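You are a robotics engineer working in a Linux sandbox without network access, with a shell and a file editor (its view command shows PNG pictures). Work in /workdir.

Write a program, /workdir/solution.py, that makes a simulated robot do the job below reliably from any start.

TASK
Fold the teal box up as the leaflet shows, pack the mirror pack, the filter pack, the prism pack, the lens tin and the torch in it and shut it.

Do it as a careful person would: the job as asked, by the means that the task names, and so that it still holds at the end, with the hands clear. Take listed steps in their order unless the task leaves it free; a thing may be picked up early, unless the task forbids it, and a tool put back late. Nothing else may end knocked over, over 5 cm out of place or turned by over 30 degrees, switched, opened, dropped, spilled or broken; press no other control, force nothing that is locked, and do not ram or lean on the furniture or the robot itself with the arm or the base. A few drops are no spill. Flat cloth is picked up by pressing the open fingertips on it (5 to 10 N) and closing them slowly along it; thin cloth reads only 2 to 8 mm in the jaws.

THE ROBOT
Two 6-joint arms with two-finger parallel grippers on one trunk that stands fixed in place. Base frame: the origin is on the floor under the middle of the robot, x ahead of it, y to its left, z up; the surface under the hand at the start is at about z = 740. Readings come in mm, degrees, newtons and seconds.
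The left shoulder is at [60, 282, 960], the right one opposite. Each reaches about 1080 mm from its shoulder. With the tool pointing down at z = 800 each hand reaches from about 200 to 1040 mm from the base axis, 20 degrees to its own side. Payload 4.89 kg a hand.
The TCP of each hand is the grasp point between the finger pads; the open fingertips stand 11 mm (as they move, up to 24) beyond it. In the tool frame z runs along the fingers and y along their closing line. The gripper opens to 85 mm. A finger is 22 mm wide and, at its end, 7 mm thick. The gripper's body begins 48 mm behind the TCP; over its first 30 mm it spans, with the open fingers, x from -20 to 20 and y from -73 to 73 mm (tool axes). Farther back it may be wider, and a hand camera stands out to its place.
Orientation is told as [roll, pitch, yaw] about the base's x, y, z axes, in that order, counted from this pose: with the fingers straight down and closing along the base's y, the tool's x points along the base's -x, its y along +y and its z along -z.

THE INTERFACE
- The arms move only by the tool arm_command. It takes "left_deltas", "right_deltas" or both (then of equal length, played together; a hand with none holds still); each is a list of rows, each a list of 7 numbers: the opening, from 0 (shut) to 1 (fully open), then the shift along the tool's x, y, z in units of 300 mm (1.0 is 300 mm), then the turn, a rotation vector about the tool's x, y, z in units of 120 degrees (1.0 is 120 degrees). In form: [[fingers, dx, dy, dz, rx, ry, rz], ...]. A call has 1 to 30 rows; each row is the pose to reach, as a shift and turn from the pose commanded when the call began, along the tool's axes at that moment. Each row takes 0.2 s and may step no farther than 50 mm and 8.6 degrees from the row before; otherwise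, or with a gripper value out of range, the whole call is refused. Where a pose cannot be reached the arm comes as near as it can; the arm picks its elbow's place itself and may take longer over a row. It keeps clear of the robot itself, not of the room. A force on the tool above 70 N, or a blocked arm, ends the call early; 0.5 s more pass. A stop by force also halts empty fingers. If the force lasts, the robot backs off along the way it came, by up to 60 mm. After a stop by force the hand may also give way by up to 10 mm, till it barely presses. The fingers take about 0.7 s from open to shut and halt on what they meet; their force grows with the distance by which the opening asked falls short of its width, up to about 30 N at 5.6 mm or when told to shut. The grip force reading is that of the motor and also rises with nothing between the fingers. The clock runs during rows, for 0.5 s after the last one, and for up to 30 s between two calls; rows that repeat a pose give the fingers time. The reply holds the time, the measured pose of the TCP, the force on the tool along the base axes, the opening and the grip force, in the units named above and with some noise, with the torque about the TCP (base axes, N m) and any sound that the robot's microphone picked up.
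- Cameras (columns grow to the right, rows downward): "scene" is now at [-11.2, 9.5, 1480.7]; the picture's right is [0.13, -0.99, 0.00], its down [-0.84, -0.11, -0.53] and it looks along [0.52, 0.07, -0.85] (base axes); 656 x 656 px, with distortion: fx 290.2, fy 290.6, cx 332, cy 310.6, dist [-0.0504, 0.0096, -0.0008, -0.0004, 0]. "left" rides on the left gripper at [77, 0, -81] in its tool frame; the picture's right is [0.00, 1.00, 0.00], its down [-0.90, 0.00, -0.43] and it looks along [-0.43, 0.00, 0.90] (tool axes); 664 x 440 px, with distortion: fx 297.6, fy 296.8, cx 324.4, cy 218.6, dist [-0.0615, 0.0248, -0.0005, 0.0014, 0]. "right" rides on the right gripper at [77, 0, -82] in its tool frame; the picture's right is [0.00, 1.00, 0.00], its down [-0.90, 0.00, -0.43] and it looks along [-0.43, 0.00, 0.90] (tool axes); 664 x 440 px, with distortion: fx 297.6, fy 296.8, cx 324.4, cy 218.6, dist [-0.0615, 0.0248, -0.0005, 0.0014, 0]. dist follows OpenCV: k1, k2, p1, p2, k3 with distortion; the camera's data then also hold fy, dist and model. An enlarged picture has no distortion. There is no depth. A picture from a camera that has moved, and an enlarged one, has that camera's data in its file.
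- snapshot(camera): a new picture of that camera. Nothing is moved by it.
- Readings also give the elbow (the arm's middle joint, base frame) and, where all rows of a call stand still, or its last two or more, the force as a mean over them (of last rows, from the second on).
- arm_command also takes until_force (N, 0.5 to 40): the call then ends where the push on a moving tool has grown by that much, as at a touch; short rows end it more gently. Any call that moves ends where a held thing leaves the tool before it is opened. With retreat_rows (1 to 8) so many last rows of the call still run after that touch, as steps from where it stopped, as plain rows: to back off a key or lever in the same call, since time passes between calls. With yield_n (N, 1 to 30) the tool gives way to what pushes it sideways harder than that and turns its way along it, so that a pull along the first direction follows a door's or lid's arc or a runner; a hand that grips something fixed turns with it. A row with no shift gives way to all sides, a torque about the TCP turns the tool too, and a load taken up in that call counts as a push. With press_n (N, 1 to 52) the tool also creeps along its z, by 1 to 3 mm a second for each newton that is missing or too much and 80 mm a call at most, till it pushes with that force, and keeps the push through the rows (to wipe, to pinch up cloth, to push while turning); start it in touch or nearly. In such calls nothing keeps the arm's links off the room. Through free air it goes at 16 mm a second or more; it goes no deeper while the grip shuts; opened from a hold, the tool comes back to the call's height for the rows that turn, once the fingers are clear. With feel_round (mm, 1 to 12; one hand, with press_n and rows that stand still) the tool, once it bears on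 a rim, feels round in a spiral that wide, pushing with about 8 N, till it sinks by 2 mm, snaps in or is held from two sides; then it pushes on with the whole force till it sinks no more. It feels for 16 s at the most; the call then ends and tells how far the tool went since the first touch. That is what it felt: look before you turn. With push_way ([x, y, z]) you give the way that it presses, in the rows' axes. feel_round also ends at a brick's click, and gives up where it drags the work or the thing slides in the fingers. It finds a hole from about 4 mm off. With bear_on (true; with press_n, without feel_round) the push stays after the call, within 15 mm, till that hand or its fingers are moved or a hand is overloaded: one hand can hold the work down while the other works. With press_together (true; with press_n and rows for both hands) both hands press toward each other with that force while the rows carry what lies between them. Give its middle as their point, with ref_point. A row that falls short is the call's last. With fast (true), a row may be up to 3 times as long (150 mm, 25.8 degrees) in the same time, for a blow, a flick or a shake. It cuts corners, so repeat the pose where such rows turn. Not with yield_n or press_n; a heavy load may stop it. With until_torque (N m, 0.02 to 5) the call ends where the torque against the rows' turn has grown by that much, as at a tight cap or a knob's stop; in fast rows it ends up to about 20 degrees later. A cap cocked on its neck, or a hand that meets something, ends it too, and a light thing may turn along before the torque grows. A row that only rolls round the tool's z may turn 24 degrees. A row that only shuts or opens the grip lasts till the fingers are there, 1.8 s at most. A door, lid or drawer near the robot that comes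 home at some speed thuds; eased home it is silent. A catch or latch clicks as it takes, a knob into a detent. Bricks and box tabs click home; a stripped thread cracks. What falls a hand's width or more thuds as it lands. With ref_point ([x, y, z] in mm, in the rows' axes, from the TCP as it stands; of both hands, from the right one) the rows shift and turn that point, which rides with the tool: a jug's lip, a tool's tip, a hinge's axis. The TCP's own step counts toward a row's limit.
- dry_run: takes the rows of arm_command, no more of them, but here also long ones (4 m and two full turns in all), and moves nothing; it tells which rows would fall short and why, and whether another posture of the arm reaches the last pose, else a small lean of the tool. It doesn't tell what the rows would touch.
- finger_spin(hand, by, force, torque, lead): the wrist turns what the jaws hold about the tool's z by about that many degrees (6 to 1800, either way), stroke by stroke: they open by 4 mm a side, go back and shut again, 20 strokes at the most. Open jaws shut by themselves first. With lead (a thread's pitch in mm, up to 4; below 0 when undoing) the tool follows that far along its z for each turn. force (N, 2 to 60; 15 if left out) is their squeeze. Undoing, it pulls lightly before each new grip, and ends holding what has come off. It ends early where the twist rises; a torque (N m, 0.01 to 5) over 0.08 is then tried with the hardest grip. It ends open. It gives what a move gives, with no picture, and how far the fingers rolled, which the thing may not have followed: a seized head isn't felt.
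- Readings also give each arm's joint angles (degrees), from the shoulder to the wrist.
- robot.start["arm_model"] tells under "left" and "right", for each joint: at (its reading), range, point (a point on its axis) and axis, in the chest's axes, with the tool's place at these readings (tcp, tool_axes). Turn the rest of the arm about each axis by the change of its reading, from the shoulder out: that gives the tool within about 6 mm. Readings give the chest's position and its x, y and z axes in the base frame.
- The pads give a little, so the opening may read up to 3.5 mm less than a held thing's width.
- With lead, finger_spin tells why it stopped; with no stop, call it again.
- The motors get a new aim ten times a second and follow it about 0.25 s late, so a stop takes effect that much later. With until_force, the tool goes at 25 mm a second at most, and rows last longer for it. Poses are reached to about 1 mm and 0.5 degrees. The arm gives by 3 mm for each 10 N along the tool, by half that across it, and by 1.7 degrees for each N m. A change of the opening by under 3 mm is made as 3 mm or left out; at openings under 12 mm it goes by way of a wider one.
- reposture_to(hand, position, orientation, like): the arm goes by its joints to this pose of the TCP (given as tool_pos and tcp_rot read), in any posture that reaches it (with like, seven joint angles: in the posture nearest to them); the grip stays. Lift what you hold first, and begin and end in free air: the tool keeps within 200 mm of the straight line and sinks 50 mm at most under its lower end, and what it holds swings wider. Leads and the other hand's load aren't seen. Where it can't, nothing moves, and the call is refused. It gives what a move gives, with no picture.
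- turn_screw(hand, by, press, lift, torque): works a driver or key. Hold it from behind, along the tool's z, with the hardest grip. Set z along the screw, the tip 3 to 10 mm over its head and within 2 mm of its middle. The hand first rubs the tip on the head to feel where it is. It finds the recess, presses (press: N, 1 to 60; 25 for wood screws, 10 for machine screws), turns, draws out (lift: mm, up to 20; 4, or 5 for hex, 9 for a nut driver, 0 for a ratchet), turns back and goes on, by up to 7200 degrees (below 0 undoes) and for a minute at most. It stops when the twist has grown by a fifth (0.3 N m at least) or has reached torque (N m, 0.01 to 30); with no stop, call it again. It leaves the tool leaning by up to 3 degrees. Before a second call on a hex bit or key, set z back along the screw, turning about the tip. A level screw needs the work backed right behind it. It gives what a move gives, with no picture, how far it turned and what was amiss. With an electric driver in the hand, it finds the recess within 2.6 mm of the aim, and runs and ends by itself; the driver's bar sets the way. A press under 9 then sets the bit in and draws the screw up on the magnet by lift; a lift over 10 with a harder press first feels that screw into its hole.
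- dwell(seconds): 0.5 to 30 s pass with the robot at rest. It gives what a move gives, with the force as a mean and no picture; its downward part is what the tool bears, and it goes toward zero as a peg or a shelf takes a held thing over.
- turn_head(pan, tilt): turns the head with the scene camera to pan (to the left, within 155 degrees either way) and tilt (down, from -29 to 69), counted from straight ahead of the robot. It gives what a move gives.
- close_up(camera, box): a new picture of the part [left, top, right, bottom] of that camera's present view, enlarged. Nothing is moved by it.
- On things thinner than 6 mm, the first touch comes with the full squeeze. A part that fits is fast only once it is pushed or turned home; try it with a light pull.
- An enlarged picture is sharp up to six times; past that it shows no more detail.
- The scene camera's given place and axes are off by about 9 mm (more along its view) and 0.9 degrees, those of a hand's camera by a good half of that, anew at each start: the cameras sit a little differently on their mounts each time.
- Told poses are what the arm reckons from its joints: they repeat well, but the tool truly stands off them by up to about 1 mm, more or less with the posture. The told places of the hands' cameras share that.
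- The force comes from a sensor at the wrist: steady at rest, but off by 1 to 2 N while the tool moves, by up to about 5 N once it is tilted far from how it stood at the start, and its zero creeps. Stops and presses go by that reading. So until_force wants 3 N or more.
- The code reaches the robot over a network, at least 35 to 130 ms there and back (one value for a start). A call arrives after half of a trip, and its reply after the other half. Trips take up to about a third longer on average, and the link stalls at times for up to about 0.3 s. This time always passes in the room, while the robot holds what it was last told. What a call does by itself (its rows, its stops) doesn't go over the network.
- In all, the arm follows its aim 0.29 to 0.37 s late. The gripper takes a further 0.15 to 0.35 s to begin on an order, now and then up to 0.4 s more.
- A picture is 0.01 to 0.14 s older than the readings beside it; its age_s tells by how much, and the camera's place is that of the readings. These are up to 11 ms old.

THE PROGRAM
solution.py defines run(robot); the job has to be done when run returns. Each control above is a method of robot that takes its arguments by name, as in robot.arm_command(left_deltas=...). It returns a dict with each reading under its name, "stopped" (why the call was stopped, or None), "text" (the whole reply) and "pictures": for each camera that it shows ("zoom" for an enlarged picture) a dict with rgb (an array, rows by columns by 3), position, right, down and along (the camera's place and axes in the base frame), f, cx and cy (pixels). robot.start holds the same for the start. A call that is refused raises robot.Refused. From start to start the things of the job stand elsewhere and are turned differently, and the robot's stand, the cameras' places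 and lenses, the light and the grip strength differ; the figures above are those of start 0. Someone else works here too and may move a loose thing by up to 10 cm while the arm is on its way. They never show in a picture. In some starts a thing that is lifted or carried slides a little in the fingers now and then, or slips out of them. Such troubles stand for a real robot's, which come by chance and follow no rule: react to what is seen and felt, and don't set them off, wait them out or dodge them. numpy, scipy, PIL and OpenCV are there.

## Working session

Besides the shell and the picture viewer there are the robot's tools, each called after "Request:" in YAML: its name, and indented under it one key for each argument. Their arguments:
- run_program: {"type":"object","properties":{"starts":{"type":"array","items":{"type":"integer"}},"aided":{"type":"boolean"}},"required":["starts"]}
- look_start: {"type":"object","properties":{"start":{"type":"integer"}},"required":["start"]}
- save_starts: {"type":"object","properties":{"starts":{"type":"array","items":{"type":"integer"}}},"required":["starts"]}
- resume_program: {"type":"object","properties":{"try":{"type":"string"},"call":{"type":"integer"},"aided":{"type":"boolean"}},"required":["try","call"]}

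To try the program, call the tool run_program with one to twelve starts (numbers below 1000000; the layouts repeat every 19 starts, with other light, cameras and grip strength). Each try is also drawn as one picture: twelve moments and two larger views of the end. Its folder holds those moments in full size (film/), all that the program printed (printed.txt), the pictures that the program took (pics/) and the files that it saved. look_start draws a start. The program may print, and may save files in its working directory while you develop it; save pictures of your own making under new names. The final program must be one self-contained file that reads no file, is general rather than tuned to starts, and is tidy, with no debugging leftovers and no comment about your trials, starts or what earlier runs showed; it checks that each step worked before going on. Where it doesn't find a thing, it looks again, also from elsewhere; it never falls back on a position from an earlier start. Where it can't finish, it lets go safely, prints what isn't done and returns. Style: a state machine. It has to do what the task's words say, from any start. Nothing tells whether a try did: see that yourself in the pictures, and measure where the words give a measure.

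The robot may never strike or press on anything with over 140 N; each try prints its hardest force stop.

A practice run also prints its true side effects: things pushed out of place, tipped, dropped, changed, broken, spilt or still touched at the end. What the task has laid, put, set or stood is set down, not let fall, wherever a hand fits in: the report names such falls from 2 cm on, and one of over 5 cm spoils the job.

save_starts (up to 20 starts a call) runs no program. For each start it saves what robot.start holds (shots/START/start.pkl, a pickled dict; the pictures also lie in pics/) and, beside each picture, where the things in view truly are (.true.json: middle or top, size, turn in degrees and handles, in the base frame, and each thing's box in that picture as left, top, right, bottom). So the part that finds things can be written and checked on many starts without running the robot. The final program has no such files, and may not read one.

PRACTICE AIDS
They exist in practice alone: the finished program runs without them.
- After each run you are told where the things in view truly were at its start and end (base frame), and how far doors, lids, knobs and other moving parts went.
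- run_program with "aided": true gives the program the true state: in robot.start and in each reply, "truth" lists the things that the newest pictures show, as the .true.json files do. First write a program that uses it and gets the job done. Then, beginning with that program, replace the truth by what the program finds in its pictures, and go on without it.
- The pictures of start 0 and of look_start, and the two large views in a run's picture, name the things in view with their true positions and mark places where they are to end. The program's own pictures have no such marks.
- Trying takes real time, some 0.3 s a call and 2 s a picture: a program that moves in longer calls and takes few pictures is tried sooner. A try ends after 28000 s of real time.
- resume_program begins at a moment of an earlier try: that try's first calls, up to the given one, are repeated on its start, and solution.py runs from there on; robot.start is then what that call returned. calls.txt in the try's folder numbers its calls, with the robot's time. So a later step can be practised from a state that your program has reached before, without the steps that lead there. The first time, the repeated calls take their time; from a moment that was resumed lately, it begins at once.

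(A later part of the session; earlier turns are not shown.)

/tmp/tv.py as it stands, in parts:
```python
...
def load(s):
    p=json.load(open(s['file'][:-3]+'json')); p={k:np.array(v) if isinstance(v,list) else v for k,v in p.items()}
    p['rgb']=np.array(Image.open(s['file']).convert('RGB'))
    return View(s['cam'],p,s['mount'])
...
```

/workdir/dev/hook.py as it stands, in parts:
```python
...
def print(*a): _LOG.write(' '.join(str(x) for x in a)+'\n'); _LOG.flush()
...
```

```bash
cd /workdir && python3 - <<'E'
import pickle,glob
for s in ('049_start103','049_start101','049_start104','049_start110','049_start111','046_start56'):
    D=pickle.load(open(f'runs/{s}/data.pkl','rb'))
    print(s,[ (round(r['truth'].get('left side',0)),round(r['truth'].get('right side',0))) for r in D if r['kind']=='inspect'][:9])
E
sed -n '/== fold_ears/,/== raise_front/p' runs/049_start103/log.txt | sed -e 's/ !!.*//' | cut -c1-190 | head -44
```

```text
049_start103 [(88, 0), (88, 0), (88, 85), (88, 85), (88, 81), (86, 81), (82, 82), (88, 86), (88, 85)]
049_start101 [(0, 87), (0, 87), (88, 87), (88, 83), (86, 83), (83, 83), (90, 90), (90, 90), (90, 90)]
049_start104 [(87, 0), (87, 0), (87, 86), (87, 84), (85, 84), (84, 84), (90, 89), (90, 89), (90, 89)]
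049_start110 [(0, 87), (0, 87), (87, 86), (87, 83), (86, 83), (87, 87), (90, 90), (90, 90), (90, 90)]
049_start111 [(0, 86), (0, 87), (87, 86), (87, 84), (85, 84), (87, 87), (90, 90), (90, 90), (90, 90)]
046_start56 [(0, 87), (0, 87), (87, 87), (87, 83), (85, 83), (85, 85), (90, 90), (90, 90), (90, 90)]
== fold_ears  #98 210s
    #99 214s L -0.1,29.8,66.2 F 0.4,0.6,-0.2 g0/26 | rs=85 rfe=-9 rbe=-9 @514,289
    #100 216s R -0.1,-130.1,169.0 F 0.3,0.1,0.1 g85/0 | rs=85 rfe=-9 rbe=-9 @514,289
    #101 220s L 0.5,30.1,6.4 F 0.8,0.8,0.8 g0/23 | rs=85 rfe=-9 rbe=-9 @514,289
    #102 221s L 0.5,29.7,5.6 F -4.0,-1.0,24.9 g0/23 | rs=85 rfe=-9 rbe=-9 @514,289
  CONFIRM #103 221s cpu0.1 x=514.1(+0.1) y=287.3(-1.7) heading=-0.4(-0.4) agree 78.9   
    #104 226s l 0.6,29.9,5.6 F -4.0,-1.1,25.5 g0/24 | R -112.1,-124.1,14.4 F -0.2,-1.1,0.4 g0/25 | rs=85 rfe=-9 @514,289
    #105 227s l 0.6,29.8,5.6 F -4.0,-1.1,25.2 g0/23 | R -112.0,-124.1,14.7 F -0.2,-1.1,0.3 g0/25 | rs=85 rfe=-9 @514,289
    #106 232s l 0.7,29.9,5.6 F -3.7,-0.9,25.4 g0/23 | R -70.0,-46.5,15.1 F -0.7,-0.2,0.4 g0/25 | rs=87 rfe=131 @514,289
    #107 233s l 0.8,29.9,5.6 F -3.4,-0.9,24.7 g0/23 | R -65.6,-49.2,15.2 F 0.1,0.2,-0.3 g0/23 | rs=85 rfe=137 @514,289
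    #108 244s l 0.9,30.0,5.6 F -2.6,-0.8,24.6 g0/23 | rs=85 rfe=137 @514,289
    #109 246s l 1.0,30.0,5.6 F -2.6,-0.4,24.6 g0/24 | R -122.7,-58.3,14.8 F 0.5,0.4,-0.4 g0/26 | rs=84 rfe=81 @514,289
    #110 247s l 1.0,30.0,5.6 F -2.8,-0.8,25.0 g0/23 | R -123.1,-58.7,74.9 F 0.5,-0.1,-0.6 g0/25 | rs=84 rfe=81 @515,289
    #111 250s l 1.0,30.0,5.6 F -2.6,-0.5,24.7 g0/23 | R 112.1,-124.4,15.0 F -0.7,-0.6,-0.5 g0/25 | rs=84 rfe=81 rbe=-9 @515,289
    #112 255s l 1.3,30.1,5.8 F -2.5,-0.6,24.4 g0/23 | R 66.9,-49.2,15.6 F 1.3,-0.3,-0.7 g0/26 | rs=85 rfe=81 rbe=138 @515,289
    #113 256s l 1.3,30.1,5.8 F -2.3,-0.5,24.8 g0/23 | R 61.3,-53.2,15.6 F 1.0,0.7,0.0 g0/26 | rs=82 rfe=81 rbe=146 @515,289
    #114 267s l 1.5,30.2,5.8 F -2.0,-0.2,24.8 g0/23 | rs=82 rfe=81 rbe=147 @515,289
    #115 269s l 1.5,30.2,5.8 F -2.3,-0.2,24.8 g0/23 | R 122.0,-57.9,15.1 F 0.1,0.0,-1.1 g0/25 | rs=81 rbe=87 @515,289
    #116 271s l 1.5,30.2,5.8 F -1.8,-0.4,24.7 g0/23 | R 121.6,-58.0,75.4 F 0.7,-0.4,-0.8 g0/26 | rs=81 rfe=81 rbe=87 @515,289
    #117 275s l 1.6,30.2,5.8 F -1.7,-0.1,24.4 g0/23 | R -0.1,-170.4,109.5 F 0.6,-0.2,0.0 g0/26 | rs=81 rfe=81 rbe=87 @515,289
    #118 276s l 1.6,30.2,5.8 F -1.7,-0.5,24.5 g0/23 | R -0.1,-170.5,129.6 F 0.9,0.6,-0.2 g0/26 | rs=81 rfe=81 rbe=87 @515,289
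    #119 279s l 1.6,30.2,5.8 F -1.6,-0.3,24.0 g0/23 | R -71.7,-351.3,188.3 F 0.3,-0.8,0.2 g85/0 | rs=81 rfe=81 rbe=87 @515,289
    #120 282s L 0.3,29.5,230.9 F 0.3,0.6,-0.7 g0/27 | rs=81 rfe=81 rbe=87 @515,289
    #121 284s L 79.7,24.8,239.6 F -0.0,0.5,-0.3 g85/0 | rs=81 rfe=81 rbe=87 @515,289
    #123 287s L -80.7,0.4,240.0 F 0.2,0.4,-0.3 g85/0 | rs=81 rfe=81 rbe=87 @515,289
  INSPECT #124 287s cpu0.2 x=514.6(-0.4) y=287.4(-1.6) heading=-0.5(-0.5) rs=81.8(+0.4) rfe=81.8(+0.7) rbe=88.8(+1.5) agree 84.3,91.9   
== fold_ears  #124 287s
    #125 291s L 0.0,131.0,170.1 F -0.1,0.2,-0.1 g85/0 | ls=88 lfe=-15 lbe=-15 @515,289
    #126 294s R 0.6,-29.8,65.9 F 0.6,0.2,0.8 g0/27 | ls=88 lfe=-15 lbe=-15 @515,289
    #127 298s R 0.7,-29.6,6.4 F 1.0,0.3,0.9 g0/23 | ls=88 lbe=-15 @515,289
    #128 299s R 0.7,-29.5,6.0 F -4.4,-4.5,22.9 g0/23 | ls=88 lbe=-15 @515,289
  CONFIRM #129 299s cpu0.1 x=514.6(-0.4) y=287.4(-1.6) heading=-0.5(-0.5) agree 76.1   
    #130 304s L -113.0,125.9,16.1 F -0.4,0.5,0.3 g0/26 | r 0.9,-29.2,6.0 F -3.9,-4.2,24.8 g0/23 | ls=88 lfe=-15 @515,289
    #131 305s L -113.0,125.9,16.2 F -0.4,0.4,0.4 g0/27 | r 0.9,-29.2,6.0 F -4.3,-4.2,25.1 g0/23 | ls=88 lfe=-15 @515,289
    #132 310s L -71.1,47.7,15.9 F -0.9,0.4,0.4 g0/26 | r 1.1,-29.1,6.0 F -3.8,-3.9,25.0 g0/23 | ls=88 lfe=130 @515,289
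    #133 311s L -67.7,50.6,16.1 F -1.4,0.1,-0.1 g0/26 | r 1.1,-29.0,6.0 F -3.8,-3.9,25.0 g0/23 | ls=88 lfe=135 @515,289
    #134 322s r 1.6,-28.9,5.8 F -2.9,-3.1,24.9 g0/23 | ls=87 lfe=135 @515,290
    #135 324s L -123.5,59.5,16.4 F -0.1,0.3,0.1 g0/27 | r 1.7,-28.9,5.8 F -2.8,-3.2,25.0 g0/22 | ls=86 lfe=80 @515,290
    #136 326s L -122.4,59.1,75.5 F -0.4,0.6,-0.1 g0/27 | r 1.7,-28.9,5.8 F -3.1,-2.8,25.4 g0/23 | ls=86 lfe=80 @515,290
    #137 329s L 111.6,125.3,15.1 F -0.2,0.5,0.3 g0/27 | r 1.7,-28.9,5.8 F -2.6,-2.5,25.1 g0/23 | ls=86 lfe=80 lbe=-15 @516,290
    #138 334s L 66.3,49.9,14.7 F -0.1,-0.2,0.1 g0/27 | r 1.8,-28.8,5.8 F -2.4,-2.7,25.0 g0/23 | ls=88 lfe=80 lbe=136 @516,290
    #139 335s L 60.8,53.5,15.0 F 0.3,-0.1,-0.2 g0/27 | r 1.8,-28.8,5.8 F -2.3,-2.5,24.7 g0/23 | ls=87 lfe=80 lbe=143 @516,290
    #140 346s r 1.9,-28.7,5.8 F -2.0,-2.3,24.8 g0/23 | ls=87 lfe=80 lbe=143 @516,290
    #141 349s L 121.1,58.0,14.3 F -0.5,0.4,-0.3 g0/27 | r 1.9,-28.6,5.8 F -1.9,-2.0,24.8 g0/23 | ls=86 lbe=85 @516,290
```

```bash
cd /workdir && ls && ls dev dev/final && wc -l dev/final/*
```

```text
__pycache__
dev
pics
runs
shots
solution.py
start0
dev:
build.py
e1.py
e10.py
e11.py
e12.py
e13.py
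e14.py
e15.py
e16.py
e17.py
e18.py
e19.py
e2.py
e20.py
e3.py
e4.py
e5.py
e6.py
e7.py
e8.py
e9.py
ed.py
final
hook.py
ik.py
lib0.py
lib1.py
lib2.py
log.sh
mk.sh
mock.py
mont.py
rec.py
rect.py
roll.sh
sum.sh
t_agree.py
t_roll.py
tail.py
tinset.py
truth.py
vis.py

dev/final:
00_head.py
10_model.py
20_vision.py
30_goods.py
40_arms.py
50_poses.py
60_job.py
   63 dev/final/00_head.py
  119 dev/final/10_model.py
  197 dev/final/20_vision.py
   99 dev/final/30_goods.py
  178 dev/final/40_arms.py
  119 dev/final/50_poses.py
  690 dev/final/60_job.py
 1465 total
```

```bash
cd /workdir && cat dev/final/00_head.py dev/final/10_model.py dev/final/20_vision.py
```

```text
"""Fold the teal mailer box as its leaflet shows, pack the five goods in it and shut it.

Lengths are in mm, angles in degrees and forces in N.  The box frame has its origin on the
table under the middle of the box's floor: u points to the lid, v to the left and w up.
A hand's pose is that of the end of its shut fingertips.
"""
import itertools
import re
from collections import Counter, namedtuple
from enum import Enum

import cv2
import numpy as np
from scipy.optimize import least_squares
from scipy.spatial.transform import Rotation

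TABLE = 740.0
HANDS = ("left", "right")
SIGN = {"left": 1, "right": -1}
OTHER = {"left": "right", "right": "left"}
X, Y, Z = np.eye(3)


# ---------------------------------------------------------------------------- geometry

def vec(*numbers):
    return np.array(numbers, float)


def unit(v):
    return v / np.linalg.norm(v)


def cos_sin(angle):
    return np.cos(np.radians(angle)), np.sin(np.radians(angle))


def wrap(angle, period=360.0):
    return (angle + period / 2) % period - period / 2


def turn(axis, angle):
    """The rotation by an angle about a unit axis."""
    c, s = cos_sin(angle)
    x, y, z = axis
    return c * np.eye(3) + s * np.array([[0, -z, y], [z, 0, -x], [-y, x, 0]]) + (1 - c) * np.outer(axis, axis)


def rotation_vector(matrix):
    return np.degrees(Rotation.from_matrix(matrix).as_rotvec())


def rotation(vector):
    return Rotation.from_rotvec(np.radians(vector)).as_matrix()


def axes_from(x, z):
    """Tool axes with the fingers along z and the camera's side as near to x as can be."""
    z = unit(z)
    x = unit(x - z * (x @ z))
    return np.column_stack([x, np.cross(z, x), z])


# ---------------------------------------------------------------------------- the box

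CARD = 2.8
HALF_LENGTH, HALF_WIDTH = 91.5, 86.5
WALL = 48.1
EAR_HINGE = 88.0
LID_HINGE = HALF_LENGTH + WALL
LID_LENGTH = 172.9
FLAP_HINGE = LID_HINGE + LID_LENGTH
WING_HINGE = 82.0
FRONT_EDGE, FLAP_EDGE = 195.3, 353.5

# A panel of the flat blank: the panel it hangs on, the way from the crease to the free edge,
# its outline (ending on the crease) and the outline's edges that are creases, not cuts.
Panel = namedtuple("Panel", "parent out outline creases")


def blank_panels():
    def across(half):
        return half + [(u, -v) for u, v in reversed(half)]

    panels = {
        "floor": Panel(None, None, across([(-HALF_LENGTH, HALF_WIDTH), (HALF_LENGTH, HALF_WIDTH)]), (0, 1, 2)),
        "front wall": Panel("floor", -X, across([(-HALF_LENGTH, 88), (-139.3, 88)]), (1,)),
        "wall top": Panel("front wall", -X, across([(-139.3, 84), (-146.3, 84)]), (1,)),
        "inner wall": Panel("wall top", -X, across(
            [(-146.3, 84), (-192.5, 80.5), (-192.5, 67), (-FRONT_EDGE, 64), (-FRONT_EDGE, 32), (-192.5, 29)]), ()),
        "back wall": Panel("floor", X, across([(HALF_LENGTH, 88), (LID_HINGE, 88)]), (1,)),
        "lid": Panel("back wall", X, across([(LID_HINGE, WING_HINGE), (FLAP_HINGE, WING_HINGE)]), (0, 1, 2)),
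        "flap": Panel("lid", X, across([(FLAP_HINGE, 78), (FLAP_EDGE, 65)]), ()),
    }
    side = [(-EAR_HINGE, HALF_WIDTH), (-EAR_HINGE, 134.8), (EAR_HINGE, 134.8), (EAR_HINGE, HALF_WIDTH)]
    wing = [(146.5, WING_HINGE), (153, 97), (170, 110.5), (193, 121.8), (292, 121.8), (307, WING_HINGE)]
    for name, s in SIGN.items():
        panels[f"{name} side"] = Panel("floor", s * Y, [(u, s * v) for u, v in side], (0, 2))
        panels[f"{name} wing"] = Panel("lid", s * Y, [(u, s * v) for u, v in wing], ())
        for end, e, tip in (("front", -1, 147.5), ("back", 1, 144.5)):
            ear = [(EAR_HINGE, 90.5), (tip, 90.5), (tip, 122), (tip - 19, 133), (EAR_HINGE, 133)]
            panels[f"{name} {end} ear"] = Panel(f"{name} side", e * X, [(e * u, s * v) for u, v in ear], ())
    return panels


PANELS = blank_panels()
HINGES = [name for name in PANELS if name != "floor"]
PLACE = ["x", "y", "heading"]


def hangs_on(name, hinge):
    return name is not None and (name == hinge or hangs_on(PANELS[name].parent, hinge))


def contains(outline, points):
    """Which of the points lie in an outline."""
    (u0, v0), (u1, v1) = np.array(outline).T, np.roll(outline, -1, 0).T
    u, v = points[:, :1], points[:, 1:2]
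    crossed = ((v0 > v) != (v1 > v)) & (u < u0 + (u1 - u0) * (v - v0) / (v1 - v0 + 1e-9))
    return crossed.sum(1) % 2 == 1


def sample_panels(spacing=7.0):
    """Points along all outlines: their panel, place, tangent and outward way, and whether they are on a cut."""
    rows = []
    for index, panel in enumerate(PANELS.values()):
        corners = np.array([(u, v, 0.0) for u, v in panel.outline])
        for k, (a, b) in enumerate(zip(corners, np.roll(corners, -1, 0))):
            tangent = unit(b - a)
            outward = np.cross(tangent, Z)
            outward *= -1 if contains(panel.outline, ((a + b) / 2 + outward)[None])[0] else 1
            count = max(1, int(np.linalg.norm(b - a) / spacing))
            cut = k not in panel.creases and k < len(corners) - 1
            rows += [(index, a + (b - a) * (i + 0.5) / count, tangent, outward, cut) for i in range(count)]
    return [np.array(column) for column in zip(*rows)]


EDGE_PANEL, EDGE_POINT, EDGE_TANGENT, EDGE_OUTWARD, EDGE_CUT = sample_panels()


class Box(dict):
    """The box's place on the table and the angle of each crease, from flat."""

    def changed(self, values):
        return Box({**self, **values})

    @property
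    def origin(self):
        return vec(self["x"], self["y"], TABLE)

    @property
    def axes(self):
        return turn(Z, self["heading"])

    def to_base(self, points):
        return np.asarray(points, float) @ self.axes.T + self.origin

    def to_box(self, points):
        return (np.asarray(points, float) - self.origin) @ self.axes

    def frames(self):
        """For each panel, the rotation and shift that take its flat middle plane to the base frame."""
        frames = {}
        for name, panel in PANELS.items():
            if panel.parent is None:
                frames[name] = self.axes, self.origin + Z * CARD / 2
                continue
            axes, shift = frames[panel.parent]
            fold = turn(vec(panel.out[1], -panel.out[0], 0), self[name])
            crease = vec(*panel.outline[0], 0)
            frames[name] = axes @ fold, shift + axes @ (crease - fold @ crease)
        return tuple(np.array(part) for part in zip(*frames.values()))

    def outline_points(self):
        axes, shifts = self.frames()
        return each_times(axes[EDGE_PANEL], EDGE_POINT) + shifts[EDGE_PANEL]


def each_times(matrices, vectors):
    return np.einsum("nij,nj->ni", matrices, vectors)


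# ---------------------------------------------------------------------------- seeing the box

class View:
    """A picture with its camera; mount is the correction (shift, turn) of the camera's told pose."""

    def __init__(self, camera, picture, mount=np.zeros(6)):
        self.camera, self.picture = camera, picture
        self.rgb = np.asarray(picture["rgb"], np.float32)
        red, green, blue = cv2.split(cv2.GaussianBlur(self.rgb, (0, 0), 0.8))
        light = red + green + blue + 15
        self.green = 2 * green - red - blue
        self.teal = (((np.minimum(green, blue) - red) / light > 0.075) & (self.green / light > 0.09)
                     & (blue > 0.72 * green))
        self.wood = (red - blue) / light > 0.11
        self.dark = (light < 190) & ~self.teal
        self.set_mount(mount)

    def set_mount(self, mount):
        told = np.column_stack([self.picture[key] for key in ("right", "down", "along")])
        self.axes = told @ rotation(mount[3:])
        self.position = self.picture["position"] + told @ mount[:3]

    def project(self, points):
        lens = self.picture
        local = (points - self.position) @ self.axes
        x, y = (np.clip(local[..., k] / np.maximum(local[..., 2], 1.0), -1.8, 1.8) for k in (0, 1))
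        k1, k2, p1, p2, k3 = lens.get("dist", np.zeros(5))
        r2 = x * x + y * y
        gain = 1 + r2 * (k1 + r2 * (k2 + r2 * k3))
        x, y = (x * gain + 2 * p1 * x * y + p2 * (r2 + 2 * x * x),
                y * gain + 2 * p2 * x * y + p1 * (r2 + 2 * y * y))
        return np.stack([lens["f"] * x + lens["cx"], lens.get("fy", lens["f"]) * y + lens["cy"]], -1)

    def shows(self, pixels, margin=4):
        size = np.array(self.rgb.shape[1::-1])
        return ((pixels > margin) & (pixels < size - 1 - margin)).all(-1)


def sample(image, pixels):
    """An image's values at pixels of any shape; zero outside it."""
    grid = pixels.reshape(-1, pixels.shape[-2], 2).astype(np.float32)
    values = cv2.remap(np.asarray(image, np.float32), grid, None, cv2.INTER_LINEAR)
    return values.reshape(pixels.shape[:-1] + image.shape[2:])


def search_place(view, box, reach, swing):
    """The place, within a reach and swing of the box's, at which its shape covers most teal and least table."""
    evidence = cv2.GaussianBlur(view.teal.astype(np.float32) - view.wood, (0, 0), 1.0)
    shape = box.to_box(box.outline_points())
    middles = np.array([shape[EDGE_PANEL == k].mean(0) for k in range(len(PANELS))])[EDGE_PANEL]
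    shape = (shape + 0.15 * (middles - shape))[::6]
    step, turn_step = max(reach / 16, 8.0), 6.0
    while step > 1:
        offsets = np.arange(-reach, reach + 0.1, step)
        shifts = box.origin + np.array([(x, y, 0) for x in offsets for y in offsets])
        headings = box["heading"] + np.arange(-swing, swing + 0.1, turn_step)
        scores = np.array([sample(evidence, view.project(shifts[:, None] + shape @ turn(Z, h).T)).mean(1)
                           for h in headings])
        best = np.argwhere(scores >= scores.max() - 0.002)
        i, j = best[len(best) // 2]
        box = box.changed({"x": shifts[j, 0], "y": shifts[j, 1], "heading": wrap(headings[i])})
        reach, swing, step, turn_step = 1.5 * step, 1.5 * turn_step, step / 2, turn_step / 2
    return box, scores.max()


def meets_card(frames, eye, points, own, before):
    """Which rays from the eye through the points meet another panel, up to this far beyond the point."""
    rays = points - eye
    limit = 1 + before / np.linalg.norm(rays, axis=1)
    met = np.zeros(len(points), bool)
    for index, (panel, axes, shift) in enumerate(zip(PANELS.values(), *frames)):
        start, ways = (eye - shift) @ axes, rays @ axes
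        reach = -start[2] / np.where(np.abs(ways[:, 2]) < 1e-6, 1e-6, ways[:, 2])
        met |= (own != index) & (reach > 0) & (reach < limit) & contains(panel.outline, start + ways * reach[:, None])
    return met


# Points of panels and where a view shows them; the normals are a pixel long, and longer in close views.
Edges = namedtuple("Edges", "panel flat pixel normal")


def expected_edges(view, box, hinge="floor"):
    """Where the view should show the teal end, on the panels that hang on a hinge."""
    frames = box.frames()
    chosen = np.array([hangs_on(name, hinge) for name in PANELS])[EDGE_PANEL]
    panel, cut = EDGE_PANEL[chosen], EDGE_CUT[chosen]
    axes = frames[0][panel]
    middle = each_times(axes, EDGE_POINT[chosen]) + frames[1][panel]
    tangent, outward = each_times(axes, EDGE_TANGENT[chosen]), each_times(axes, EDGE_OUTWARD[chosen])
    to_eye = view.position - middle
    facing = (axes[:, :, 2] * to_eye).sum(1) / np.linalg.norm(to_eye, axis=1)
    face = np.sign(facing)[:, None] * CARD / 2
    point = middle + axes[:, :, 2] * face
    pixel = view.project(point)
    along = view.project(point + tangent) - pixel
    length = np.linalg.norm(along, axis=1)
    normal = along[:, ::-1] * (1, -1) / (length[:, None] + 1e-9)
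    rim_in_view = (outward * to_eye).sum(1) > 0
    beyond = point + 2.5 * outward - 2 * axes[:, :, 2] * face * rim_in_view[:, None]
    normal *= np.sign((normal * (view.project(beyond) - pixel)).sum(1))[:, None]
    rim = (normal * (view.project(middle - axes[:, :, 2] * face) - pixel)).sum(1)
    normal *= np.maximum(1, 300 / np.linalg.norm(to_eye, axis=1))[:, None]
    behind_finger = sample(view.dark, pixel[:, None] - normal[:, None] * vec(3, 6)[:, None]).min(1) > 0.5
    keep = (view.shows(pixel) & ~behind_finger & (length > 0.25) & (np.abs(facing) > 0.15)
            & ~meets_card(frames, view.position, point, panel, -0.5)
            & (cut & (rim > 1.0) | ~meets_card(frames, view.position, beyond, panel, 1000.0))
            & (cut | ~rim_in_view))
    return Edges(panel[keep], (EDGE_POINT[chosen] + Z * face)[keep], pixel[keep], normal[keep])


def find_edges(view, edges, reach):
    """For each expected edge, how far along its normal the teal ends, and how clearly (0 to 1)."""
    if not len(edges.pixel):
        return np.zeros(0), np.zeros(0)
    steps = np.arange(-reach - 2, reach + 2.1, 0.5)
    lines = edges.pixel[:, None] + edges.normal[:, None] * steps[:, None]
    tangent = edges.normal[:, None, ::-1] * (1, -1)
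    profile = np.mean([sample(view.green, lines + k * tangent) for k in (-1.5, 0, 1.5)], 0)
    drop = profile[:, :-4] - profile[:, 4:]
    inside = sample(view.teal, lines[:, :-8])
    clarity = np.clip(2.5 * drop[:, 2:-2] / (np.abs(profile[:, :-8]) + 15), 0, None) * inside
    peak = (drop[:, 2:-2] >= drop[:, 1:-3]) & (drop[:, 2:-2] > drop[:, 3:-1])
    offsets = steps[4:-4]
    merit = peak * np.minimum(clarity, 1) * (1 - 0.4 * (offsets / reach) ** 2)
    rows, best = np.arange(len(lines)), merit.argmax(1)
    before, at, after = (drop[rows, best + 2 + k] for k in (-1, 0, 1))
    fine = np.clip(0.25 * (after - before) / np.maximum(2 * at - before - after, 1e-3), -0.25, 0.25)
    return offsets[best] + fine, np.clip((merit[rows, best] - 0.2) / 0.5, 0, 1)


def agreement(views, box, hinge="floor", reach=2.0):
    """How clearly each expected edge of what hangs on a hinge is there."""
    return np.concatenate([find_edges(view, expected_edges(view, box, hinge), reach)[1] for view in views])


def best_match(views, boxes, hinge="floor", reach=2.0):
    return max(boxes, key=lambda box: (agreement(views, box, hinge, reach) - 0.4).sum())


def fit(views, box, hinges=(), mounts=None, reaches=(16, 10, 6, 4, 2, 2)):
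    """Fit the box's place and these creases to the edges in the views; given mounts are fitted too, in place."""
    names = PLACE + list(hinges)
    cameras = sorted({view.camera for view in views}) if mounts is not None else []
    first = np.array([box[name] for name in names] + [0.0] * 6 * len(cameras))
    spread = np.array([100.0] * 3 + [8.0] * len(hinges) + ([6.0] * 3 + [0.6] * 3) * len(cameras))
    values = np.concatenate([first[:len(names)]] + [mounts[camera] for camera in cameras])

    def apply(values):
        for camera, mount in zip(cameras, values[len(names):].reshape(-1, 6)):
            mounts[camera] = mount
        for view in views if cameras else ():
            view.set_mount(mounts[view.camera])
        return box.changed(dict(zip(names, values)))

    def positions(values, found):
        axes, shifts = apply(values).frames()
        pixels = np.vstack([view.project(each_times(axes[edges.panel], edges.flat) + shifts[edges.panel])
                            for view, edges in zip(views, found)])
        normals = np.vstack([edges.normal for edges in found])
        return (pixels * normals).sum(1) / (normals ** 2).sum(1)

    for reach in reaches:
        found = [expected_edges(view, apply(values)) for view in views]
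        offset, clarity = (np.concatenate(part) for part in
                           zip(*(find_edges(view, edges, reach) for view, edges in zip(views, found))))
        now = positions(values, found)
        slopes = np.column_stack([(positions(values + 0.05 * e, found) - now) / 0.05 for e in np.eye(len(values))])
        step = np.zeros(len(values))
        for scale in (reach, reach / 2, reach / 4, reach / 4):
            weight = clarity / (1 + ((offset - slopes @ step) / scale) ** 2)
            step = np.linalg.solve((slopes.T * weight) @ slopes + np.diag(spread ** -2.0),
                                   (slopes.T * weight) @ offset + (first - values) / spread ** 2)
        values = values + step
    return apply(values)


def measure(views, box, expected):
    """The box as the views show it, where these creases were just to be bent to the expected angles."""
    hinges = list(expected)
    box = best_match(views, [fit(views, guess, hinges) for guess in (box.changed(expected), box)])
    for hinge in hinges:
        if (agreement(views, box, hinge) - 0.6).sum() < 0:
            guess = best_match(views, [box.changed({hinge: angle}) for angle in range(-20, 115, 3)], hinge, 4.0)
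            box = best_match(views, [box, fit(views, guess, hinges, reaches=(6, 4, 2))])
    return box


def obstructed(views, points):
    """Which points of the table are in some view, and in none of them bare wood or card."""
    shown, bare = False, False
    for view in views:
        pixels = view.project(points)
        shown |= view.shows(pixels) & (sample(view.dark, pixels) < 0.5)
        bare |= sample(cv2.blur(np.float32(view.wood | view.teal), (5, 5)), pixels) > 0.5
    return shown & ~bare
```

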